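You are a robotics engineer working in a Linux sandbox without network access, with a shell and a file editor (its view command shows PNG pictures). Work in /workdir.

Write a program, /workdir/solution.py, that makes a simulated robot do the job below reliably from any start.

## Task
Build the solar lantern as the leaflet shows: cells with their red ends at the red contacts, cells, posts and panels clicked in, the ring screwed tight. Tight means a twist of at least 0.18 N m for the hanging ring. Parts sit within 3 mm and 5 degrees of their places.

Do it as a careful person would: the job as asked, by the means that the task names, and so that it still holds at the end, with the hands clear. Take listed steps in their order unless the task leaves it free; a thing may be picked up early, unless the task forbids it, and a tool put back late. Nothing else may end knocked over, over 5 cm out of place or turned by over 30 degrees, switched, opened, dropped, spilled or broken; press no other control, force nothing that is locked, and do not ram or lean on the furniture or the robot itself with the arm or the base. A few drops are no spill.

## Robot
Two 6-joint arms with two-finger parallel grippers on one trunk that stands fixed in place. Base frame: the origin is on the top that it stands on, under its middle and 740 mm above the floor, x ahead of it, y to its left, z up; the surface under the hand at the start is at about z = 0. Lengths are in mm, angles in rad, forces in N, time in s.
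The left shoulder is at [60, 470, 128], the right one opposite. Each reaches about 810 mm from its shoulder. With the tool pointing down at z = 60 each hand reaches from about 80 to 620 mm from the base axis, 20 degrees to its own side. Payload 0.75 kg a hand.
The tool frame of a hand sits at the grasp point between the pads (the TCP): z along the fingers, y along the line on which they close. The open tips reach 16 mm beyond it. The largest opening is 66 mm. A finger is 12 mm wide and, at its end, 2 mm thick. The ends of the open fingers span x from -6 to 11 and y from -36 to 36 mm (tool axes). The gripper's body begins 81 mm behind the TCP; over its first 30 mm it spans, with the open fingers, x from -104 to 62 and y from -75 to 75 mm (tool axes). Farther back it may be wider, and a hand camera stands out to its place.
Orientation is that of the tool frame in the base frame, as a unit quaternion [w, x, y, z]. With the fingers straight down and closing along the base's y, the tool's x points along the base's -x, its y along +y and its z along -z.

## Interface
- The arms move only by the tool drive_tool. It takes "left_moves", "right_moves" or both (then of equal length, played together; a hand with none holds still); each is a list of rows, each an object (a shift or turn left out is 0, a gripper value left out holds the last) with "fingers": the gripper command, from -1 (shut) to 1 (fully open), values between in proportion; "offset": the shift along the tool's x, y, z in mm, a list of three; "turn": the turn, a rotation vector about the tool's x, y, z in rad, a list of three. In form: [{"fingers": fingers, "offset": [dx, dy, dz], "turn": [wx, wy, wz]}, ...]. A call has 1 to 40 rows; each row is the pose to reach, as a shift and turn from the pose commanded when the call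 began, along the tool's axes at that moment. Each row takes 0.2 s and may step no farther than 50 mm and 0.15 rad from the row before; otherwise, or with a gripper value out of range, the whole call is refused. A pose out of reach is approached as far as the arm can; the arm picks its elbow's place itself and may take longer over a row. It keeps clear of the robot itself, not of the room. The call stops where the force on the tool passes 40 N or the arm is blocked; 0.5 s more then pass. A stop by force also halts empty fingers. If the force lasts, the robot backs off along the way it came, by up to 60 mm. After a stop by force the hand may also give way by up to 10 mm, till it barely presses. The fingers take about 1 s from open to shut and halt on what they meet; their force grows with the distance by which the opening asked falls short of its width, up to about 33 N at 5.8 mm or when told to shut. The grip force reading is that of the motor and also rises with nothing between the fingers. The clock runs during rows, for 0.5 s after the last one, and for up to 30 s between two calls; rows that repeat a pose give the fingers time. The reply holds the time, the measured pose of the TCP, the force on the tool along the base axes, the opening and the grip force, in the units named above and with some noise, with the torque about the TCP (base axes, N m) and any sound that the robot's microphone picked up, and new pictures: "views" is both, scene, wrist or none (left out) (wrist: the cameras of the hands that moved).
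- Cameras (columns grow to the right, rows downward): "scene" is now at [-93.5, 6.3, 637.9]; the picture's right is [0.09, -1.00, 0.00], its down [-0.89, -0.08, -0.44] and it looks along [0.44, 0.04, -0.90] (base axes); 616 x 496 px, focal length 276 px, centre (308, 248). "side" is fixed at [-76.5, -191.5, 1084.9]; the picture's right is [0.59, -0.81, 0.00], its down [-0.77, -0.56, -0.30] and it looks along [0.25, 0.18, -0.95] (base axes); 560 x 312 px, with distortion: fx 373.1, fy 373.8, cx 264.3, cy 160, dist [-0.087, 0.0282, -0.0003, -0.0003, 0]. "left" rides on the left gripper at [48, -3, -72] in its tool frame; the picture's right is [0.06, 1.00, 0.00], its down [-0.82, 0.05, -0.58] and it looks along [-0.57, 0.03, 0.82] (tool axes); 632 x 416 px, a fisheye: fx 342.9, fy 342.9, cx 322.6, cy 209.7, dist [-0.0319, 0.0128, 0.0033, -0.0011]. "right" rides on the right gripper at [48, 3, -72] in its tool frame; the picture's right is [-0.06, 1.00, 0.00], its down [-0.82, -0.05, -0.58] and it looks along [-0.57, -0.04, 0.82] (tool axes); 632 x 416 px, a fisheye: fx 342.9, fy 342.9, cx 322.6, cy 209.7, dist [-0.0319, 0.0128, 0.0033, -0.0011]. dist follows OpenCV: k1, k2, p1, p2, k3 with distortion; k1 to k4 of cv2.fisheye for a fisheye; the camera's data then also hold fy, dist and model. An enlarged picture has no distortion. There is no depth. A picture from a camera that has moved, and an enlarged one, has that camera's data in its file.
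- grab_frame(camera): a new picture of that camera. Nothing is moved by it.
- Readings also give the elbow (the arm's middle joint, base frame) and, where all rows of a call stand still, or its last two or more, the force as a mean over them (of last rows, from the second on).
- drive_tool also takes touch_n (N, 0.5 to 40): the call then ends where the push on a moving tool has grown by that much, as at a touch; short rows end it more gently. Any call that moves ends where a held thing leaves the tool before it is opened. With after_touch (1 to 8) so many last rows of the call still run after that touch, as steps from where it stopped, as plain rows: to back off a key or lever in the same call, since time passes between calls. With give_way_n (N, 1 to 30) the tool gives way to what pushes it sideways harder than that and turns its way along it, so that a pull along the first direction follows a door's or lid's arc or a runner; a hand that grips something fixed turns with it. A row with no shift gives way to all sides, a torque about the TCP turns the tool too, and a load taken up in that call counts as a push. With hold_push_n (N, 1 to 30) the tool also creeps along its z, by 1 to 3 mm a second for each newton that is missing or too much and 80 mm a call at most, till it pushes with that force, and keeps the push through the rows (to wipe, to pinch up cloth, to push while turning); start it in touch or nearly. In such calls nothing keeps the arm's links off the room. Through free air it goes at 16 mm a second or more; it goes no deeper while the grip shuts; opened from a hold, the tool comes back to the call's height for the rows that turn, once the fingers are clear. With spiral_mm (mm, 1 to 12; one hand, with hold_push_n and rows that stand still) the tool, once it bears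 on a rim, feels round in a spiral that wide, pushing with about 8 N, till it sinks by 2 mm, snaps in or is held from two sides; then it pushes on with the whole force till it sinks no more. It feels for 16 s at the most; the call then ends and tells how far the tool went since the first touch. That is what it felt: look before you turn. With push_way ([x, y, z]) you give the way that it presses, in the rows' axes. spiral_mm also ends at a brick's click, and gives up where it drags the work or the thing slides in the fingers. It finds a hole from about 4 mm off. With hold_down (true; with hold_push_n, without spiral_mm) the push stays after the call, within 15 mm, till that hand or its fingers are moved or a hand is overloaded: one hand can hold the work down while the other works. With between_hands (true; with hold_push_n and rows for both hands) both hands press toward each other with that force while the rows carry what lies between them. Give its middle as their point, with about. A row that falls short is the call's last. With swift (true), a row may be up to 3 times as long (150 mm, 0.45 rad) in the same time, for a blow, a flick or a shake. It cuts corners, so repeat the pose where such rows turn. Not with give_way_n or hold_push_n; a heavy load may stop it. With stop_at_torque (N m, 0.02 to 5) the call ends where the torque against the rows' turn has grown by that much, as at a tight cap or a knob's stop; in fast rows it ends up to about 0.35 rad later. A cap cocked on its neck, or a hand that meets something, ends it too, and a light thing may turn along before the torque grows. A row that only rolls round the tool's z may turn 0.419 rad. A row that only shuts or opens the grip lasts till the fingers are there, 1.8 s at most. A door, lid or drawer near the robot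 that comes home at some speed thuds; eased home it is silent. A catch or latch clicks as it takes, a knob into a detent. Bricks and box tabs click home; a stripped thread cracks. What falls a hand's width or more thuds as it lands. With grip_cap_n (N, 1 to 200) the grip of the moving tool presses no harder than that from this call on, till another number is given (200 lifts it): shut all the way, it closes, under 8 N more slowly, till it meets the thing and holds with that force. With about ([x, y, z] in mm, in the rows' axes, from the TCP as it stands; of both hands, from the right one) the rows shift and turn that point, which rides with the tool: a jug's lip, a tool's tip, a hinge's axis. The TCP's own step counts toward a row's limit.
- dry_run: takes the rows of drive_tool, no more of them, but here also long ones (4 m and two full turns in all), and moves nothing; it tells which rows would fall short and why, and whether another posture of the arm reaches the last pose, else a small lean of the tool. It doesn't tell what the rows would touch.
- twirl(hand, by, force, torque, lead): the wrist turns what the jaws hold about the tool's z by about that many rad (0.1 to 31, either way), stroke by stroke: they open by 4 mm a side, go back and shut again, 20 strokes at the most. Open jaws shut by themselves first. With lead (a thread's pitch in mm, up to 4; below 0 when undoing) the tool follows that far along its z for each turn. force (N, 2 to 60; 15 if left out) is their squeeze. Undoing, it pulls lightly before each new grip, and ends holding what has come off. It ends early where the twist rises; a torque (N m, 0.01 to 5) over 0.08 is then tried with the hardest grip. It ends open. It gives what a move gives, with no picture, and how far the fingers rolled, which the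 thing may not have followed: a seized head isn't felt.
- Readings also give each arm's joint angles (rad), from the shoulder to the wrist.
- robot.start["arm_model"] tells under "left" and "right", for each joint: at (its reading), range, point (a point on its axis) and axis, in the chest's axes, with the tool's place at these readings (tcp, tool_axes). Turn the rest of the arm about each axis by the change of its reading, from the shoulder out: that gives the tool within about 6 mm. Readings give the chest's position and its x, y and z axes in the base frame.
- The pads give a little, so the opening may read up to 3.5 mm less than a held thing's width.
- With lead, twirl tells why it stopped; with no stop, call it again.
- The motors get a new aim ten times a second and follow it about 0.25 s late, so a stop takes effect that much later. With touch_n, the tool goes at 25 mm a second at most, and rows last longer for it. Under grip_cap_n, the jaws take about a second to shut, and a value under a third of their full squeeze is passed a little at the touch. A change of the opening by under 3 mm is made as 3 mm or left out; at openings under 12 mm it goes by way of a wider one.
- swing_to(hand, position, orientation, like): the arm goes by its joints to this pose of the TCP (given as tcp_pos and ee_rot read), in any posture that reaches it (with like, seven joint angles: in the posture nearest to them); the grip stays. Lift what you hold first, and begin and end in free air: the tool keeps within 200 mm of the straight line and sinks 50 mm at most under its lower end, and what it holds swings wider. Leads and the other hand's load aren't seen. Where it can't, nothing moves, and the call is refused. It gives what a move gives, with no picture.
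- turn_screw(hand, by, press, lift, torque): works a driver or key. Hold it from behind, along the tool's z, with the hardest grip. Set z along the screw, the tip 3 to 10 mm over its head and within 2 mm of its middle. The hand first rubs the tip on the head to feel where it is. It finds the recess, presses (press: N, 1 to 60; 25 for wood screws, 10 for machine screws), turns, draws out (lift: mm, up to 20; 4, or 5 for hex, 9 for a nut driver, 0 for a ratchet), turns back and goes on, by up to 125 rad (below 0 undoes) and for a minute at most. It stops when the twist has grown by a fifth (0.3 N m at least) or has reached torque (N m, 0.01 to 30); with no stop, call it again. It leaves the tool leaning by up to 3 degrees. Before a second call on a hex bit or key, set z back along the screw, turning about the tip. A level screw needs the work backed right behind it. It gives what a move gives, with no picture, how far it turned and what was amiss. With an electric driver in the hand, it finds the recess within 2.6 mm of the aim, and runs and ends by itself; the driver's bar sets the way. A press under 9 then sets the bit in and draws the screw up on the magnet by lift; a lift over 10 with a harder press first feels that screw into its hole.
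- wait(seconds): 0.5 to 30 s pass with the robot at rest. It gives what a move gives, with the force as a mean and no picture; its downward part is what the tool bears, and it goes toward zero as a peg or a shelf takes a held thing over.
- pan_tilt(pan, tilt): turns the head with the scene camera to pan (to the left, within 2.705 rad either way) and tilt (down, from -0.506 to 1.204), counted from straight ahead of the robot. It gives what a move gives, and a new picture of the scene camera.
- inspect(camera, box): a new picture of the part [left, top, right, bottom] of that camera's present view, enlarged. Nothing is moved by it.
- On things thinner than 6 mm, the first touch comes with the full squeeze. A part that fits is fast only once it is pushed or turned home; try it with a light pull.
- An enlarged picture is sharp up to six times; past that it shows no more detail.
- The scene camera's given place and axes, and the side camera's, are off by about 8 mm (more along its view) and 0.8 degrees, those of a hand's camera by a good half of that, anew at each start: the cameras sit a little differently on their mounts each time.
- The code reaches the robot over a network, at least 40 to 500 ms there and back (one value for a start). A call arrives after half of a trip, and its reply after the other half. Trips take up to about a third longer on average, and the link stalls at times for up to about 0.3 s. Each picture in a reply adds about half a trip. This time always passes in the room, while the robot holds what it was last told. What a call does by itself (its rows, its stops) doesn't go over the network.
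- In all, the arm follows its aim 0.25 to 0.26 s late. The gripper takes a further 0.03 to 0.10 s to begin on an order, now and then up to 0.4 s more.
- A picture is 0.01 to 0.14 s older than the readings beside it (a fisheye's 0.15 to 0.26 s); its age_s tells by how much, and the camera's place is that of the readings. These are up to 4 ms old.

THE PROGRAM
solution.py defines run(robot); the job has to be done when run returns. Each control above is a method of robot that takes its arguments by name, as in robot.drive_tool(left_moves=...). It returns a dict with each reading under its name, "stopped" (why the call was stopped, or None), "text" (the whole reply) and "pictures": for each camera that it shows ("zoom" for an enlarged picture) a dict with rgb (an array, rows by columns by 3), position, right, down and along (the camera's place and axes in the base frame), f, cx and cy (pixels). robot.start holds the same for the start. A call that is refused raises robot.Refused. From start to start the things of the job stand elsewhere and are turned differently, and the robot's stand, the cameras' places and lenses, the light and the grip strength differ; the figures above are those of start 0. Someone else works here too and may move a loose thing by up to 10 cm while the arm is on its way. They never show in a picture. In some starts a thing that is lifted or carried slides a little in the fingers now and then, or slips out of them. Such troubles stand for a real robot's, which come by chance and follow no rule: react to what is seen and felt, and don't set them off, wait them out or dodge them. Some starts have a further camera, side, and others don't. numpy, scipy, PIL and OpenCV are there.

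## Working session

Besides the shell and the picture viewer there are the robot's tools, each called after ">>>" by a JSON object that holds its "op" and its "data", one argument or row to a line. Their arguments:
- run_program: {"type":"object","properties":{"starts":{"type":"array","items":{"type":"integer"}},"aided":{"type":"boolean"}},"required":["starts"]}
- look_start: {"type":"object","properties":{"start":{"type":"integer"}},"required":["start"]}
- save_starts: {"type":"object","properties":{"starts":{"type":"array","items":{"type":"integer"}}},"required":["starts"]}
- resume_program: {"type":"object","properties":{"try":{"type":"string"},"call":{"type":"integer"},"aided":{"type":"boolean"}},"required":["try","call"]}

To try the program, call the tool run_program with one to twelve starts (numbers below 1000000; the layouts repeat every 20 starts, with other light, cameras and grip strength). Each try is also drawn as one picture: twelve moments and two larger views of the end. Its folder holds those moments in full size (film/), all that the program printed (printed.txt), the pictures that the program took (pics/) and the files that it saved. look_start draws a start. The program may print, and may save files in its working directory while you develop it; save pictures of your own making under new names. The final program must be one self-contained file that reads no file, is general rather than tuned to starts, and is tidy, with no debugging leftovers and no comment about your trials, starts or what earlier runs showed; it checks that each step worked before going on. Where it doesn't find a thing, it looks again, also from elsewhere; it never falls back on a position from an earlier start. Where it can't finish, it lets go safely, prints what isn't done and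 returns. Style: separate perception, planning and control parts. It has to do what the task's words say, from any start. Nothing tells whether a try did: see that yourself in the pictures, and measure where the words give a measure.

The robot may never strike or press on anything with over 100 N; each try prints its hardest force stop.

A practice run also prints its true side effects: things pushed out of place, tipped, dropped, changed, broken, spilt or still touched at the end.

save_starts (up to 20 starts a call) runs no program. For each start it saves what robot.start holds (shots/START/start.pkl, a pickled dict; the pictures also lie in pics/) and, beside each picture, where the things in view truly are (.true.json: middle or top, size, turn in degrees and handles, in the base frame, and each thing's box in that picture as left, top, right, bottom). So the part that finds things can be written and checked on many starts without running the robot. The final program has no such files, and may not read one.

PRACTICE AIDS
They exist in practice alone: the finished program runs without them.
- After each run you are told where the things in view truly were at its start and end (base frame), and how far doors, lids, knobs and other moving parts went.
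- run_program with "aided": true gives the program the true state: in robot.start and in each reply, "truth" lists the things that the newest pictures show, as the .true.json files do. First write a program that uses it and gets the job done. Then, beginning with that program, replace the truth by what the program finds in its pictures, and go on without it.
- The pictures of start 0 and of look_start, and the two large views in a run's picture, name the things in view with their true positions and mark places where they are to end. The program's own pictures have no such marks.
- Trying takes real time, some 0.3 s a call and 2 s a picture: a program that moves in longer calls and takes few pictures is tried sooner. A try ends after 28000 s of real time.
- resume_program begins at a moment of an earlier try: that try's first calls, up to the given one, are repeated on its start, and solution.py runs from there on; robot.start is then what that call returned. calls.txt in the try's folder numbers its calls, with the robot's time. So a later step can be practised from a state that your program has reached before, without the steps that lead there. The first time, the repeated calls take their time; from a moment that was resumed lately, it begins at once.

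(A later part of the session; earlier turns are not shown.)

>>> {"op": "run_program", "data": {
  "starts": [133,134,135,136,137,138],
  "aided": true
}}

```text
start 133: the program ran to its end; ended at 2312 s after 1199 calls; force stops 0; side effects: none; picture: runs/056_start133/film.png
truly, at the start (base frame, mm): lantern base middle [201.0, 8.0, 80.0], turned -106.0 degrees; lantern deck middle [105.0, -210.0, 22.0], turned -90.0 degrees; led column middle [255.0, -330.0, 36.0], turned -90.0 degrees; mirror cone middle [195.0, -330.0, 15.0], turned -90.0 degrees; wide frosted pane middle [208.0, 335.0, 50.0], turned -87.0 degrees; narrow frosted pane middle [213.0, 225.0, 50.0], turned -87.0 degrees; wide frosted pane middle [268.0, 338.0, 50.0], turned -87.0 degrees; narrow frosted pane middle [273.0, 228.0, 50.0], turned -87.0 degrees; lantern roof middle [230.0, -210.0, 20.0], turned -90.0 degrees; red seal middle [130.0, -330.0, 12.0], turned -90.0 degrees; lantern cell middle [47.0, 327.0, 20.0], turned -87.0 degrees; lantern cell middle [52.0, 217.0, 20.0], turned -87.0 degrees; corner post middle [126.0, 351.0, 55.0], turned -87.0 degrees; corner post middle [128.0, 301.0, 55.0], turned -87.0 degrees; corner post middle [131.0, 251.0, 55.0], turned -87.0 degrees; corner post middle [133.0, 201.0, 55.0], turned -87.0 degrees
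truly, at the end (base frame, mm): lantern base middle [192.0, 35.0, 80.0], turned -115.0 degrees; lantern deck middle [193.0, 35.0, 38.0], turned -115.0 degrees; led column middle [193.0, 35.0, 80.0], turned 155.0 degrees; mirror cone middle [193.0, 35.0, 115.0], turned 68.0 degrees; wide frosted pane middle [226.0, 20.0, 81.0], turned -114.0 degrees; narrow frosted pane middle [174.0, -7.0, 81.0], turned -25.0 degrees; wide frosted pane middle [161.0, 50.0, 81.0], turned -115.0 degrees; narrow frosted pane middle [212.0, 77.0, 81.0], turned -25.0 degrees; lantern roof middle [193.0, 34.0, 130.0], turned -115.0 degrees; red seal middle [193.0, 34.0, 146.0], turned 126.0 degrees; lantern cell middle [174.0, 43.0, 16.0], turned -115.0 degrees; lantern cell middle [212.0, 25.0, 16.0], turned -115.0 degrees; corner post middle [179.0, 92.0, 77.0], turned -115.0 degrees; corner post middle [245.0, 61.0, 78.0], turned -115.0 degrees; corner post middle [141.0, 8.0, 78.0], turned -115.0 degrees; corner post middle [206.0, -22.0, 78.0], turned -115.0 degrees
Step 16: the ring slipped out of the fingers.
Step 16: the arm was at the end of its reach.
Step 16: the ring slipped out of the fingers.
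Step 16: the arm was at the end of its reach.
Step 16: the ring can't be fitted as it was held.
done 18 unheard 0

start 134: the program ran to its end; ended at 1931 s after 1185 calls; force stops 0; side effects: none; picture: runs/056_start134/film.png
truly, at the start (base frame, mm): lantern base middle [211.0, 7.0, 80.0], turned -71.0 degrees; lantern deck middle [105.0, -210.0, 22.0], turned -90.0 degrees; led column middle [255.0, -330.0, 36.0], turned -90.0 degrees; mirror cone middle [195.0, -330.0, 15.0], turned -90.0 degrees; wide frosted pane middle [196.0, 340.0, 50.0], turned -89.0 degrees; narrow frosted pane middle [197.0, 230.0, 50.0], turned -89.0 degrees; wide frosted pane middle [256.0, 341.0, 50.0], turned -89.0 degrees; narrow frosted pane middle [257.0, 231.0, 50.0], turned -89.0 degrees; lantern roof middle [230.0, -210.0, 20.0], turned -90.0 degrees; red seal middle [130.0, -330.0, 12.0], turned -90.0 degrees; lantern cell middle [34.0, 338.0, 20.0], turned -89.0 degrees; lantern cell middle [36.0, 228.0, 20.0], turned -89.0 degrees; corner post middle [114.0, 359.0, 55.0], turned -89.0 degrees; corner post middle [115.0, 309.0, 55.0], turned -89.0 degrees; corner post middle [115.0, 259.0, 55.0], turned -89.0 degrees; corner post middle [116.0, 209.0, 55.0], turned -89.0 degrees
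truly, at the end (base frame, mm): lantern base middle [198.0, 33.0, 80.0], turned -73.0 degrees; lantern deck middle [199.0, 34.0, 38.0], turned 107.0 degrees; led column middle [199.0, 34.0, 80.0], turned 62.0 degrees; mirror cone middle [199.0, 34.0, 115.0], turned 80.0 degrees; wide frosted pane middle [234.0, 45.0, 81.0], turned -73.0 degrees; narrow frosted pane middle [213.0, -10.0, 81.0], turned -163.0 degrees; wide frosted pane middle [165.0, 23.0, 81.0], turned -73.0 degrees; narrow frosted pane middle [186.0, 78.0, 81.0], turned -163.0 degrees; lantern roof middle [199.0, 34.0, 130.0], turned -73.0 degrees; red seal middle [199.0, 34.0, 146.0], turned 150.0 degrees; lantern cell middle [179.0, 27.0, 15.0], turned -72.0 degrees; lantern cell middle [219.0, 40.0, 16.0], turned -73.0 degrees; corner post middle [151.0, 67.0, 78.0], turned -73.0 degrees; corner post middle [220.0, 89.0, 78.0], turned -73.0 degrees; corner post middle [179.0, -21.0, 78.0], turned -73.0 degrees; corner post middle [247.0, 1.0, 78.0], turned -73.0 degrees
Step 16: the ring slipped out of the fingers.
Step 16: the grip missed the ring.
done 18 unheard 0

start 135: the program ran to its end; ended at 1878 s after 1051 calls; force stops 0; side effects: none; picture: runs/056_start135/film.png
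truly, at the start (base frame, mm): lantern base middle [192.0, 44.0, 80.0], turned -107.0 degrees; lantern deck middle [105.0, -210.0, 22.0], turned -90.0 degrees; led column middle [255.0, -330.0, 36.0], turned -90.0 degrees; mirror cone middle [195.0, -330.0, 15.0], turned -90.0 degrees; wide frosted pane middle [205.0, 338.0, 50.0], turned -91.0 degrees; narrow frosted pane middle [203.0, 228.0, 50.0], turned -91.0 degrees; wide frosted pane middle [265.0, 336.0, 50.0], turned -91.0 degrees; narrow frosted pane middle [263.0, 226.0, 50.0], turned -91.0 degrees; lantern roof middle [230.0, -210.0, 20.0], turned -90.0 degrees; red seal middle [130.0, -330.0, 12.0], turned -90.0 degrees; lantern cell middle [44.0, 342.0, 20.0], turned -91.0 degrees; lantern cell middle [41.0, 232.0, 20.0], turned -91.0 degrees; corner post middle [125.0, 360.0, 55.0], turned -91.0 degrees; corner post middle [123.0, 310.0, 55.0], turned -91.0 degrees; corner post middle [122.0, 260.0, 55.0], turned -91.0 degrees; corner post middle [121.0, 210.0, 55.0], turned -91.0 degrees
truly, at the end (base frame, mm): lantern base middle [204.0, 26.0, 80.0], turned -108.0 degrees; lantern deck middle [205.0, 27.0, 38.0], turned -108.0 degrees; led column middle [205.0, 27.0, 80.0], turned 161.0 degrees; mirror cone middle [205.0, 27.0, 115.0], turned 161.0 degrees; wide frosted pane middle [170.0, 38.0, 81.0], turned -108.0 degrees; narrow frosted pane middle [219.0, 71.0, 81.0], turned -18.0 degrees; wide frosted pane middle [239.0, 16.0, 81.0], turned -108.0 degrees; narrow frosted pane middle [190.0, -17.0, 81.0], turned -18.0 degrees; lantern roof middle [205.0, 27.0, 130.0], turned -108.0 degrees; red seal middle [205.0, 27.0, 146.0], turned 134.0 degrees; lantern cell middle [185.0, 32.0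, 15.0], turned -108.0 degrees; lantern cell middle [225.0, 19.0, 15.0], turned -108.0 degrees; corner post middle [185.0, 81.0, 78.0], turned -108.0 degrees; corner post middle [253.0, 59.0, 77.0], turned -109.0 degrees; corner post middle [156.0, -6.0, 78.0], turned -108.0 degrees; corner post middle [225.0, -28.0, 78.0], turned -109.0 degrees
Step 16: the ring slipped out of the fingers.
done 18 unheard 0

start 136: the program ran to its end; ended at 1961 s after 1004 calls; force stops 0; side effects: none; picture: runs/056_start136/film.png
truly, at the start (base frame, mm): lantern base middle [233.0, 6.0, 80.0], turned -106.0 degrees; lantern deck middle [105.0, -210.0, 22.0], turned -90.0 degrees; led column middle [255.0, -330.0, 36.0], turned -90.0 degrees; mirror cone middle [195.0, -330.0, 15.0], turned -90.0 degrees; wide frosted pane middle [200.0, 332.0, 50.0], turned -89.0 degrees; narrow frosted pane middle [201.0, 222.0, 50.0], turned -89.0 degrees; wide frosted pane middle [260.0, 333.0, 50.0], turned -89.0 degrees; narrow frosted pane middle [261.0, 223.0, 50.0], turned -89.0 degrees; lantern roof middle [230.0, -210.0, 20.0], turned -90.0 degrees; red seal middle [130.0, -330.0, 12.0], turned -90.0 degrees; lantern cell middle [39.0, 330.0, 20.0], turned -89.0 degrees; lantern cell middle [40.0, 220.0, 20.0], turned -89.0 degrees; corner post middle [119.0, 351.0, 55.0], turned -89.0 degrees; corner post middle [119.0, 301.0, 55.0], turned -89.0 degrees; corner post middle [120.0, 251.0, 55.0], turned -89.0 degrees; corner post middle [120.0, 201.0, 55.0], turned -89.0 degrees
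truly, at the end (base frame, mm): lantern base middle [202.0, 28.0, 80.0], turned -108.0 degrees; lantern deck middle [203.0, 28.0, 38.0], turned -108.0 degrees; led column middle [203.0, 28.0, 80.0], turned 72.0 degrees; mirror cone middle [203.0, 28.0, 115.0], turned 136.0 degrees; wide frosted pane middle [237.0, 18.0, 82.0], turned -108.0 degrees; narrow frosted pane middle [189.0, -15.0, 82.0], turned -17.0 degrees; wide frosted pane middle [168.0, 40.0, 82.0], turned -108.0 degrees; narrow frosted pane middle [217.0, 73.0, 82.0], turned -18.0 degrees; lantern roof middle [203.0, 28.0, 131.0], turned -109.0 degrees; red seal middle [203.0, 28.0, 146.0], turned 74.0 degrees; lantern cell middle [183.0, 34.0, 16.0], turned -108.0 degrees; lantern cell middle [223.0, 21.0, 16.0], turned -109.0 degrees; corner post middle [183.0, 83.0, 78.0], turned -108.0 degrees; corner post middle [251.0, 61.0, 78.0], turned -18.0 degrees; corner post middle [155.0, -5.0, 78.0], turned -108.0 degrees; corner post middle [223.0, -26.0, 78.0], turned -109.0 degrees
Step 1: the lantern is not where it was seen.
Step 16: the ring slipped out of the fingers.
Step 16: the arm was at the end of its reach.
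Step 16: the arm was at the end of its reach.
Step 16: the arm was at the end of its reach.
Step 16: the arm was at the end of its reach.
Step 16: the arm was at the end of its reach.
Step 16: the arm was at the end of its reach.
Step 16: the arm was at the end of its reach.
Step 16: the arm was at the end of its reach.
Step 16: the arm was at the end of its reach.
done 15 unheard 0

start 137: the program ran to its end; ended at 1787 s after 1108 calls; force stops 0; side effects: none; picture: runs/056_start137/film.png
truly, at the start (base frame, mm): lantern base middle [205.0, -22.0, 80.0], turned -93.0 degrees; lantern deck middle [105.0, -210.0, 22.0], turned -90.0 degrees; led column middle [255.0, -330.0, 36.0], turned -90.0 degrees; mirror cone middle [195.0, -330.0, 15.0], turned -90.0 degrees; wide frosted pane middle [201.0, 339.0, 50.0], turned -86.0 degrees; narrow frosted pane middle [208.0, 229.0, 50.0], turned -86.0 degrees; wide frosted pane middle [261.0, 343.0, 50.0], turned -86.0 degrees; narrow frosted pane middle [268.0, 233.0, 50.0], turned -86.0 degrees; lantern roof middle [230.0, -210.0, 20.0], turned -90.0 degrees; red seal middle [130.0, -330.0, 12.0], turned -90.0 degrees; lantern cell middle [40.0, 328.0, 20.0], turned -86.0 degrees; lantern cell middle [47.0, 218.0, 20.0], turned -86.0 degrees; corner post middle [118.0, 353.0, 55.0], turned -86.0 degrees; corner post middle [122.0, 303.0, 55.0], turned -86.0 degrees; corner post middle [125.0, 254.0, 55.0], turned -86.0 degrees; corner post middle [129.0, 204.0, 55.0], turned -86.0 degrees
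truly, at the end (base frame, mm): lantern base middle [202.0, 26.0, 80.0], turned -95.0 degrees; lantern deck middle [203.0, 26.0, 38.0], turned -95.0 degrees; led column middle [203.0, 26.0, 80.0], turned 85.0 degrees; mirror cone middle [203.0, 26.0, 115.0], turned 59.0 degrees; wide frosted pane middle [239.0, 23.0, 81.0], turned -95.0 degrees; narrow frosted pane middle [199.0, -19.0, 81.0], turned -5.0 degrees; wide frosted pane middle [167.0, 30.0, 81.0], turned -95.0 degrees; narrow frosted pane middle [207.0, 72.0, 81.0], turned -5.0 degrees; lantern roof middle [203.0, 26.0, 130.0], turned -95.0 degrees; red seal middle [203.0, 25.0, 146.0], turned 57.0 degrees; lantern cell middle [183.0, 28.0, 16.0], turned -95.0 degrees; lantern cell middle [224.0, 24.0, 16.0], turned -96.0 degrees; corner post middle [171.0, 75.0, 78.0], turned -95.0 degrees; corner post middle [243.0, 69.0, 78.0], turned -95.0 degrees; corner post middle [163.0, -16.0, 78.0], turned -94.0 degrees; corner post middle [235.0, -23.0, 77.0], turned -96.0 degrees
Step 16: the ring slipped out of the fingers.
done 18 unheard 0

start 138: the program ran to its end; ended at 1616 s after 936 calls; force stops 0; side effects: none; picture: runs/056_start138/film.png
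truly, at the start (base frame, mm): lantern base middle [218.0, 17.0, 80.0], turned -72.0 degrees; lantern deck middle [105.0, -210.0, 22.0], turned -90.0 degrees; led column middle [255.0, -330.0, 36.0], turned -90.0 degrees; mirror cone middle [195.0, -330.0, 15.0], turned -90.0 degrees; wide frosted pane middle [203.0, 337.0, 50.0], turned -92.0 degrees; narrow frosted pane middle [199.0, 227.0, 50.0], turned -92.0 degrees; wide frosted pane middle [263.0, 335.0, 50.0], turned -92.0 degrees; narrow frosted pane middle [259.0, 225.0, 50.0], turned -92.0 degrees; lantern roof middle [230.0, -210.0, 20.0], turned -90.0 degrees; red seal middle [130.0, -330.0, 12.0], turned -90.0 degrees; lantern cell middle [42.0, 343.0, 20.0], turned -92.0 degrees; lantern cell middle [38.0, 233.0, 20.0], turned -92.0 degrees; corner post middle [123.0, 360.0, 55.0], turned -92.0 degrees; corner post middle [121.0, 310.0, 55.0], turned -92.0 degrees; corner post middle [119.0, 260.0, 55.0], turned -92.0 degrees; corner post middle [117.0, 210.0, 55.0], turned -92.0 degrees
truly, at the end (base frame, mm): lantern base middle [204.0, 28.0, 80.0], turned -71.0 degrees; lantern deck middle [205.0, 28.0, 38.0], turned 109.0 degrees; led column middle [205.0, 28.0, 80.0], turned 154.0 degrees; mirror cone middle [205.0, 28.0, 115.0], turned 108.0 degrees; wide frosted pane middle [240.0, 41.0, 82.0], turned -70.0 degrees; narrow frosted pane middle [122.0, -7.0, 2.0], turned -70.0 degrees; wide frosted pane middle [98.0, -48.0, 4.0], turned 42.0 degrees; narrow frosted pane middle [221.0, -15.0, 82.0], turned -160.0 degrees; lantern roof middle [230.0, -210.0, 20.0], turned -90.0 degrees; red seal middle [130.0, -330.0, 12.0], turned -90.0 degrees; lantern cell middle [186.0, 21.0, 15.0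], turned -70.0 degrees; lantern cell middle [225.0, 35.0, 16.0], turned -72.0 degrees; corner post middle [156.0, 60.0, 78.0], turned -71.0 degrees; corner post middle [224.0, 84.0, 78.0], turned -71.0 degrees; corner post middle [187.0, -27.0, 78.0], turned -71.0 degrees; corner post middle [255.0, -3.0, 78.0], turned -71.0 degrees
Step 11: the wide pane doesn't enter.
Step 11: the wide pane doesn't enter.
Step 13: the narrow pane is not where it was seen.
Step 13: the narrow pane doesn't enter.
Step 13: the narrow pane has slid in the fingers.
Step 13: the narrow pane doesn't enter.
Step 13: the narrow pane has slid in the fingers.
Step 13: the narrow pane doesn't enter.
Step 13: the narrow pane has slid in the fingers.
Step 13: the narrow pane doesn't enter.
Step 13: the narrow pane has slid in the fingers.
Step 13: the narrow pane doesn't enter.
done 12 unheard 0
```

```bash
cd /workdir && cat f.sh; W=200 ./f.sh 056_start138 10 11 | head -120
```

```text
#!/bin/bash
# f.sh RUN FROM TO  : log between "=== STEP FROM " and "=== STEP TO "
awk -v a="=== STEP $2 " -v b="=== STEP $3 " 'index($0,a)&&!f{f=1;print;next} f&&index($0,b){print;exit} f{print}' /workdir/runs/$1*/log.txt | sed 's/; scene.*//; s/  */ /g; s/ [0-9]*s\]/]/; s/\[ /[/g; s/ Room//; s/refine/R/; s/droop\[[^]]*\]//' | grep -v "${4:-XXXX}" | cut -c1-${W:-190}
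[533] === STEP 10 call 533 real 641 setbacks 0
[533] > install wide pane (0.0,-36.0,39.0 y0.0 l0.0)
[533] > fetch wide pane (0.0,-36.0,39.0 y0.0 l0.0)
[533] > search wide pane
[534] < travel (340.0,423.1,240.0 y170.5 l180.0) miss [-0.52 0.23 -0.38][-0.01 0.03 0.1 ] F[6.5 -1.3 3.4] w27.8
[540] found 0 of 2 [186] 
[544] found 0 of 2 [187] 
[548] found 0 of 2 [188] 
[552] found 0 of 2 [189] 
[556] found 0 of 2 [190] 
[557] < travel (340.0,-422.9,240.0 y-170.5 l180.0) miss [-0.03 0.03 -0.14][0.06 0.01 0.08] F[4. 2. 1.8] w65.9
[561] found 0 of 2 [191] 
[565] found 0 of 2 [192] 
[569] found 1 of 2 [193] narrow pane(253.4,225.7,8.5 y-92.7 l5.1)
[573] found 0 of 1 [194] 
[577] found 1 of 1 [195] wide pane(197.4,236.2,7.9 y-92.9 l1.3)
[577] > take wide pane Grasp
[577] > grasp wide pane Grasp
[578] < travel (200.7,246.5,137.8 y87.1 l176.3) miss [-0.73 1.1 -1.82][0.34 -0.04 0.41] F[-4.4 3.8 -2.2] w65.8
[579] > locate left wide pane
[582] track wide pane [196, 197] 0.61/105 0.78/88 | 0.78/134 0.09/11 | 0.01/1 0.89/68 | 0.68/115 0.26/32 => 2.6 1.4 0.3 |0.2 -0.2 1.2
[582] < locate 2.95 
[584] < slide (199.0,247.2,113.2 y88.3 l176.4) miss [-0.53 -0.16 0.66][-0.11 -0.06 -0.2 ] F[2.3 -0.3 3.3] w15.4
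[585] < slide (198.5,246.1,93.2 y88.3 l176.4) miss [-1.4 0.02 0.5 ][0.07 -0.08 -0.23] F[2.1 -0.2 2.4] w15.4
[586] < slide (198.5,246.1,93.2 y88.3 l176.4) miss [0.7 0.31 -0.8 ][0.07 -0.09 0.19] F[-3.5 2.4 0. ] w15.4
[588] < slide (199.2,246.1,117.0 y88.5 l176.5) miss [-0.7 0.38 -0.97][-0.01 0.02 -0.11] F[-0.6 -1. -5.3] w1.8
[589] < slide (198.5,246.5,186.1 y88.4 l176.5) miss [-0.04 -0.82 -0.05][-0.05 -0.02 -0.24] F[-0.8 -0.5 -3.6] w1.8
[589] < fetch left 
[589] > insert left (0.0,-36.0,39.0 y0.0 l0.0)
[589] > show_pane left
[592] R [198] finger 0.79/22, finger 0.00/0 ; left.tool 0.2 0.6 -1.7 |-0.0 0.1 -0.0
[592] track wide pane [199] 0.49/65 | 0.47/63 | 0.49/65 => -1.8 -0.0 -0.4 |0.0 0.2 -0.0
[593] < travel (166.8,24.5,223.6 y109.4 l177.1) miss [-1.09 0.75 -0.21][0.12 0.22 -0.23] F[3. -11.2 3.1] w1.8 load(-1.8,-36.7,138.8 y179.8 l0.2)
[593] > enter left (-0.0,-36.0,39.0 y-180.0 l0.0)
[593] > size_up left (-0.0,-36.0,39.0 y-180.0 l0.0)
[594] > check_pane left
[596] R [200] wide pane 0.75/198 ; pinch -0.0 -0.1 -0.0 |-0.2 -0.0 -0.5
[596] ends 0.5 -0.0 0.0 |-0.0 -0.5 -0.0
[596] R [201] wide pane 0.75/196 ; pinch -0.0 -0.0 -0.0 |0.0 -0.0 0.0
[597] < travel (167.1,24.0,223.6 y109.0 l177.6) miss [0.1 0.26 0.68][-0.35 0.11 0.26] F[2. -11.1 2.6] w1.8 load(-0.2,-35.8,139.7 y-179.7 l0.4)
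[600] R [202, 203] deck 0.87/377, post 0.82/357, post 0.87/223, post 0.90/195, post 0.90/133, wide pane 0.41/70 ; base -0.8 0.0 0.0 |0.3 0.4 -0.0
[600] > in_scene wide pane
[601] R [204] wide pane 0.38/70 
[601] < in_scene 0.38 
[602] < slide (166.3,26.4,219.5 y109.0 l176.4) miss [1.16 0.43 0.54][0.2 -0.05 -0. ] F[2.9 -11.5 1.8] w1.8 load(-1.0,-34.2,135.5 y-180.0 l1.2)
[603] < slide (166.3,26.4,219.5 y109.0 l176.4) miss [-0.02 -0.47 -0.1 ][-0.35 -0.15 -0.12] F[3.1 -11. 3.6] w1.8 load(0.3,-35.7,135.0 y179.9 l1.7)
[604] < dip (166.8,24.4,208.7 y109.0 l177.7) 7 miss [-0.65 -0.32 8.2 ]  F[-0.5 4.3 -0.1] w1.8 load(-0.6,-36.3,132.2 y180.0 l1.3)
[607] R [205, 206] deck 0.86/374, post 0.83/355, post 0.86/215, post 0.87/180, post 0.89/122, wide pane 0.46/83 ; base 0.1 0.1 -0.1 |0.3 0.4 -0.0
[608] < dip (166.8,24.4,208.5 y108.9 l177.7) 3.50 miss [0.51 -0.09 4.3 ]  F[-2.2 4.9 -1.1] w1.8 load(-0.4,-35.1,128.3 y179.9 l0.8)
[609] < dip (166.8,24.4,208.5 y108.9 l177.7) -4.50 miss [0.88 -0.64 -2.53]  F[0. 1.8 1.5] w1.8 load(0.3,-35.0,121.5 y179.9 l0.3)
[610] < dip (166.8,24.4,208.5 y108.9 l177.7) -7 miss [0.78 -1.03 -3.23]  F[-0.6 -0.8 2.5] w1.8 load(0.7,-35.2,120.8 y-180.0 l0.3)
[611] < slide (167.3,23.7,223.5 y109.0 l177.4) miss [-0.02 0.08 -1.05][-0.2 -0.05 -0.09] F[-2.9 8.9 -4.9] w1.8 load(0.8,-35.2,138.0 y180.0 l0.5)
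[611] < enter False 
[611] ! insert the wide pane doesn't enter
[611] ! install the wide pane doesn't enter
[611] === STEP 10r1 call 611
[611] > recover
[612] < travel (340.0,423.1,240.0 y170.5 l180.0) miss [0.77 0.71 1.83][-0.21 0.16 -0.19] F[4.8 -0.5 2.9] w1.8
[612] > withdraw right
[612] > find_lantern
[613] track deck [207] 0.93/808 | 0.93/809 | 0.93/808 => -0.8 -0.6 0.6 |-0.1 0.1 -0.1
[613] === STEP 10 call 613 real 788 setbacks 1
[613] > install wide pane (0.0,-36.0,39.0 y0.0 l0.0)
[613] > insert left (0.0,-36.0,39.0 y0.0 l0.0)
[613] > show_pane left
[616] R [208] finger 0.79/22, finger 0.00/0 ; left.tool 0.3 0.6 -1.6 |-0.0 0.1 -0.0
[616] track wide pane [209] 0.48/64 | 0.48/64 | 0.48/64 => -0.9 -0.0 0.1 |0.0 0.7 -0.0
[617] < travel (165.9,25.8,224.2 y108.8 l177.1) miss [-0.06 -1.48 1.1 ][0.05 -0.2 0.24] F[3.6 -10.1 3.5] w1.8 load(0.6,-35.9,140.1 y-179.8 l0.2)
[617] > enter left (-0.0,-36.0,39.0 y180.0 l0.0)
[617] > size_up left (-0.0,-36.0,39.0 y180.0 l0.0)
[618] > check_pane left
[620] R [210] wide pane 0.75/197 ; pinch -0.0 0.1 -0.0 |0.1 -0.0 0.1
[620] ends -1.5 -0.0 0.5 |0.0 0.5 0.0
[620] R [211] wide pane 0.74/192 ; pinch -0.0 0.1 -0.0 |0.1 -0.0 0.0
[621] < travel (165.2,27.3,224.6 y109.0 l176.6) miss [-1.83 -1.53 -0.15][-0. -0.04 0.29] F[0.6 -8.2 2. ] w1.8 load(0.1,-37.8,138.9 y-179.7 l0.0)
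[624] R [212, 213] deck 0.87/377, post 0.85/416, post 0.88/224, post 0.90/242, post 0.89/135, wide pane 0.31/55 ; base 0.9 0.5 -0.1 |0.3 0.4 0.1
[625] < slide (165.2,28.6,219.7 y109.1 l175.2) miss [0.16 0.04 -0.31][-0.19 -0.08 -0.26] F[1.6 -11. 3.1] w1.8 load(-0.4,-35.4,134.7 y179.8 l1.6)
[626] < dip (165.7,26.6,209.0 y109.0 l176.5) 7 miss [-0.04 -0.71 9.43]  F[-0.2 3. 0.5] w1.8 load(0.0,-35.8,133.4 y179.8 l1.5)
[629] R [214, 215] deck 0.87/377, post 0.85/355, post 0.87/208, post 0.91/193, post 0.73/111, wide pane 0.29/53 ; base -0.1 0.1 -0.2 |0.3 0.4 -0.0
[630] < dip (165.8,26.8,208.9 y109.0 l176.5) 3.50 miss [-0.22 0.32 6.16]  F[-2. 3.5 0.1] w1.8 load(-1.0,-35.7,130.2 y-180.0 l0.9)
[631] < dip (165.8,26.8,208.9 y109.0 l176.5) -4.50 miss [-0.39 1.02 -3.5 ]  F[-1.8 7.5 -1.9] w1.8 load(-1.6,-35.7,120.5 y-180.0 l0.4)
[632] < dip (165.8,26.8,208.9 y109.0 l176.5) -7 miss [-0.1 -0.36 -3.47]  F[0.1 1.7 1.8] w1.8 load(-0.2,-35.8,120.5 y-180.0 l0.2)
[633] < slide (165.9,26.2,224.0 y109.1 l176.7) miss [0.17 0.89 0.02][-0. -0.14 0.03] F[-2.6 9.5 -4.8] w1.8 load(-1.1,-35.1,139.0 y-179.9 l0.2)
[633] < enter False 
[633] ! insert the wide pane doesn't enter
[633] ! install the wide pane doesn't enter
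[633] === STEP 10r2 call 633
[633] > recover
[634] < travel (340.0,423.1,240.0 y170.5 l180.0) miss [-1.12 0.91 -0.18][-0.03 0.07 -0.05] F[6. -2.4 3.3] w1.8
[634] > withdraw right
[634] > find_lantern
[635] track deck [216] 0.93/809 | 0.92/806 | 0.92/808 => -0.8 -0.6 0.6 |-0.1 0.1 -0.1
[635] === STEP 10 call 635 real 818 setbacks 2
[635] > install wide pane (0.0,-36.0,39.0 y0.0 l0.0)
[635] > insert left (0.0,-36.0,39.0 y0.0 l0.0)
[635] > show_pane left
[638] R [217] finger 0.79/22, finger 0.00/0 ; left.tool 0.1 0.5 -1.6 |-0.0 0.1 -0.0
[638] track wide pane [218] 0.50/68 | 0.49/65 | 0.51/68 => 0.9 -0.0 -0.6 |0.0 -0.2 -0.0
[639] < travel (165.5,26.4,224.1 y109.0 l176.8) miss [-1.68 0.07 0.66][-0.01 0.19 -0.33] F[2.5 -11.2 3.5] w1.8 load(-1.5,-37.6,139.6 y179.7 l0.2)
[639] > enter left (0.0,-36.0,39.0 y180.0 l0.0)
[639] > size_up left (0.0,-36.0,39.0 y180.0 l0.0)
[640] > check_pane left
[642] R [219] wide pane 0.75/195 ; pinch -0.0 0.2 -0.0 |0.1 -0.0 0.3
[642] ends -0.2 0.0 0.0 |-0.0 0.2 0.0
[642] R [220] wide pane 0.72/187 ; pinch 0.0 0.0 -0.0 |0.0 -0.0 -0.0
[643] < travel (165.3,26.6,224.0 y109.3 l176.5) miss [-1.3 -1.24 -0.24][-0.03 0.05 -0.28] F[2.4 -11.3 2.5] w1.8 load(-0.0,-37.5,138.8 y179.7 l0.1)
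[646] R [221, 222] deck 0.87/375, post 0.86/411, post 0.87/228, post 0.89/238, post 0.92/139, wide pane 0.45/81 ; base 0.9 0.8 -0.3 |0.3 0.4 0.1
[646] > in_scene wide pane
[647] R [223] wide pane 0.51/100 
[647] < in_scene 0.51 
[648] < slide (166.2,27.9,219.0 y109.4 l175.1) miss [0.22 -0.7 0.21][-0.21 -0.03 0.25] F[2.2 -11.2 2.6] w1.8 load(0.6,-34.7,135.3 y-179.7 l1.6)
[649] < dip (166.7,26.0,208.2 y109.4 l176.4) 7 miss [-0.25 1.28 4.6 ]  F[-3.2 10.4 -4.1] w1.8 load(-1.6,-34.5,128.6 y180.0 l0.3)
[652] R [224, 225] deck 0.85/369, post 0.85/350, post 0.86/217, post 0.85/181, post 0.76/95, wide pane 0.51/92 ; base 0.2 0.0 0.0 |0.3 0.4 0.0
[653] < dip (166.8,25.8,208.5 y109.4 l176.4) 3.50 miss [0.89 -0.34 2.4 ]  F[-0.5 6.3 -1.7] w1.8 load(0.3,-34.1,126.4 y-179.9 l0.4)
[654] < dip (166.8,25.8,208.5 y109.4 l176.4) -4.50 miss [-0.38 0.05 -5.41]  F[-1.6 8.1 -3.4] w1.8 load(-0.4,-35.2,118.6 y-179.9 l0.7)
[654] < enter True 
[654] > lower left (0.0,-36.0,39.0 y180.0 l0.0)
[655] < slide (166.0,25.8,196.5 y109.4 l176.4) miss [0.56 -0.39 0.65][-0.12 0.07 0.04] F[3.5 -11. 2.5] w1.8 load(0.2,-35.4,112.7 y-180.0 l0.1)
[656] < slide (166.0,25.8,173.5 y109.4 l176.4) miss [-0.79 0.5 -1.23][0.31 0.17 0.02] F[0.1 1.9 1.2] w1.8 load(-1.6,-36.4,87.7 y-180.0 l0.4)
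[657] < slide (166.0,25.8,133.5 y109.4 l176.4) miss [-0.21 0.22 -2.44][0.29 0.19 0.01] F[-1.1 2.6 0.8] w1.8 load(-0.8,-36.2,46.5 y-180.0 l0.3)
```

```bash
cd /workdir && W=260 ./f.sh 056_start138 0 1 | head -12; grep -n "found\|TRUE\|! \|truth" runs/056_start138/log.txt | cut -c1-420 | head -60
```

```text
[92] === STEP 0 call 92 real 196 setbacks 0
[92] > install cell (0.0,21.0,14.6 y0.0 l0.0)
[92] > fetch cell (0.0,21.0,14.6 y0.0 l0.0)
[92] > grasp base Grasp
[93] < travel (216.7,16.4,206.0 y63.5 l180.0) miss [-0.07 0.41 -0.41][0.04 0.04 -0.03] F[-0.9 4.8 0. ] w65.9
[94] > locate left base
[97] track base [55, 56] 0.76/1114 0.84/1113 | 0.76/1110 0.84/1115 | 0.77/1113 0.84/1116 | 0.76/1113 0.84/1114 => -0.1 0.2 0.3 |0.3 0.1 -0.0
[97] < locate 0.32 
[99] < slide (216.1,15.8,181.2 y63.4 l179.7) miss [-0.9 0.74 3.52][-0.34 -0.21 -0.14] F[4.1 -10.8 3. ] w17.8
[100] < slide (216.2,15.9,161.2 y63.4 l179.7) miss [-0.44 1.45 -2.14][0.27 0.01 -0.07] F[-3.2 4.3 1.2] w17.8
[101] < slide (216.2,15.9,161.2 y63.4 l179.7) miss [-0.24 1.15 -2.13][0.42 0.06 -0.06] F[-3. 7.8 -2.3] w17.8
[102] < slide (216.2,15.9,161.2 y63.4 l179.7) miss [-0.24 -0.84 0.85][-0.13 0.1 -0.03] F[1.5 -1.9 -2.7] w17.8
3:[9 9s] found 3 of 3 [1, 2, 3] deck(111.3,-207.9,-3.2 y-89.6 l0.1); roof(238.2,-207.2,-4.2 y-89.7 l0.6); base(223.9,20.7,-8.5 y-71.0 l0.3)
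7:[13 9s] found 1 of 1 [7] leaflet(388.4,44.3,10.8 y3.1 l0.4)
57:[92 166s] found 14 of 16 [52, 53, 54] solar panel(18.3,-190.9,16.5 y-90.1 l0.2); wide pane(199.8,341.3,8.1 y-92.1 l3.6); solar panel(18.2,-306.9,16.1 y-90.0 l0.3); mirror cone(191.2,-328.6,8.0 y-0.5 l0.0); narrow pane(195.6,230.0,8.1 y-91.9 l3.2); cell(40.3,346.5,20.0 y-92.2 l0.1); cell(36.1,235.4,19.9 y-92.2 l0.1); ring(71.6,-329.1,8.0 y-90.4 l0.0); seal(126.6,-328.7,7.9 y-0.5 l0.0); post(122.0,364.4,8.9 y-2.4 l0
59:[92 166s] truth: deck [-3.24  1.82  0.02] y-0.0; roof [-3.4   0.71  2.27] y0.0; base [-1.32  0.84  1.  ] y0.5; wide pane [-0.57  4.01 -0.51] y-0.1; mirror cone [-3.78  1.38 -0.02] y0.5; narrow pane [-1.02  2.74 -0.47] y0.1; cell [-1.68  4.07 -0.02] y-0.2; cell [-1.84  2.98 -0.1 ] y-0.2; seal [-3.4   1.34 -0.08] y0.5; post [-1.04  4.15  0.42] y-0.4; post [-0.91  3.56  0.39] y0.5; LED column [-3.69  1.46 -0.16] y0.5
124:[154 280s] TRUE base (205.0,25.0,0.0 y-71.0 l0.0) lantern cell [ 0. 22.] z5.0 y0 t8
170:[194 335s] TRUE base (204.0,27.0,0.0 y-72.0 l0.0) lantern cell [ -0. -20.] z5.0 y1 t6; lantern cell [-0. 22.] z5.0 y0 t8
222:[246 412s] TRUE base (204.0,28.0,0.0 y-71.0 l0.0) lantern deck [1. 2.] z24.0 y-180 t0
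272:[293 477s] TRUE base (204.0,28.0,0.0 y-71.0 l0.0) led column [-0.  2.] z52.0 y-136 t0
314:[331 532s] TRUE base (204.0,28.0,0.0 y-71.0 l0.0) mirror cone [0. 1.] z108.0 y178 t0
362:[373 596s] TRUE base (204.0,28.0,0.0 y-71.0 l0.0) corner post [46. 38.] z31.0 y-1 t0
408:[412 650s] TRUE base (204.0,28.0,0.0 y-71.0 l0.0) corner post [ 46. -34.] z31.0 y-1 t0; corner post [47. 38.] z31.0 y0 t0
455:[452 702s] TRUE base (204.0,28.0,0.0 y-71.0 l0.0) corner post [-46.  38.] z31.0 y-1 t0; corner post [ 45. -35.] z31.0 y-1 t0; corner post [46. 37.] z31.0 y-1 t0
503:[493 755s] TRUE base (204.0,28.0,0.0 y-71.0 l0.0) corner post [-46. -35.] z31.0 y-1 t0; corner post [-45.  38.] z31.0 y0 t0; corner post [ 46. -34.] z31.0 y0 t0; corner post [47. 38.] z31.0 y0 t0
553:[533 810s] TRUE base (204.0,28.0,0.0 y-71.0 l0.0) wide frosted pane [-1. 38.] z40.0 y0 t0
559:[540 823s]    found 0 of 2 [186] 
560:[544 836s]    found 0 of 2 [187] 
561:[548 848s]    found 0 of 2 [188] 
562:[552 859s]    found 0 of 2 [189] 
563:[556 871s]    found 0 of 2 [190] 
565:[561 891s]    found 0 of 2 [191] 
566:[565 903s]    found 0 of 2 [192] 
567:[569 915s]    found 1 of 2 [193] narrow pane(253.4,225.7,8.5 y-92.7 l5.1)
568:[573 926s]    found 0 of 1 [194] 
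569:[577 936s]    found 1 of 1 [195] wide pane(197.4,236.2,7.9 y-92.9 l1.3)
607:[611 986s]   ! insert the wide pane doesn't enter
608:[611 986s]  ! install the wide pane doesn't enter
638:[633 1026s]   ! insert the wide pane doesn't enter
639:[633 1026s]  ! install the wide pane doesn't enter
684:[665 1078s] TRUE base (204.0,28.0,0.0 y-71.0 l0.0) wide frosted pane [-1. 38.] z40.0 y0 t0
735:[706 1139s] TRUE base (204.0,28.0,0.0 y-71.0 l0.0) wide frosted pane [-1. 38.] z40.0 y0 t0; narrow frosted pane [46.  2.] z40.0 y-90 t0
744:[711 1147s]      ! locate the narrow pane is not where it was seen
745:[711 1147s]     ! grasp the narrow pane is not where it was seen
746:[711 1147s]    ! take the narrow pane is not where it was seen
747:[711 1147s]   ! fetch the narrow pane is not where it was seen
748:[711 1147s]  ! install the narrow pane is not where it was seen
780:[718 1152s]   found 0 of 1 [244, 245, 246, 247] 
785:[722 1177s]    found 1 of 1 [248] narrow pane(270.8,323.9,8.0 y-92.8 l4.9)
817:[752 1222s]   ! insert the narrow pane doesn't enter
818:[752 1222s]  ! install the narrow pane doesn't enter
843:[766 1254s]     ! size_up the narrow pane has slid in the fingers
844:[766 1254s]    ! enter the narrow pane has slid in the fingers
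845:[766 1254s]   ! insert the narrow pane has slid in the fingers
846:[766 1254s]  ! install the narrow pane has slid in the fingers
886:[798 1321s]   ! insert the narrow pane doesn't enter
887:[798 1321s]  ! install the narrow pane doesn't enter
912:[812 1352s]     ! size_up the narrow pane has slid in the fingers
913:[812 1352s]    ! enter the narrow pane has slid in the fingers
914:[812 1352s]   ! insert the narrow pane has slid in the fingers
915:[812 1352s]  ! install the narrow pane has slid in the fingers
945:[834 1395s]   ! insert the narrow pane doesn't enter
946:[834 1395s]  ! install the narrow pane doesn't enter
980:[857 1449s]     ! size_up the narrow pane has slid in the fingers
981:[857 1449s]    ! enter the narrow pane has slid in the fingers
982:[857 1449s]   ! insert the narrow pane has slid in the fingers
983:[857 1449s]  ! install the narrow pane has slid in the fingers
1014:[880 1492s]   ! insert the narrow pane doesn't enter
1015:[880 1492s]  ! install the narrow pane doesn't enter
1040:[894 1523s]     ! size_up the narrow pane has slid in the fingers
1041:[894 1523s]    ! enter the narrow pane has slid in the fingers
1042:[894 1523s]   ! insert the narrow pane has slid in the fingers
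```

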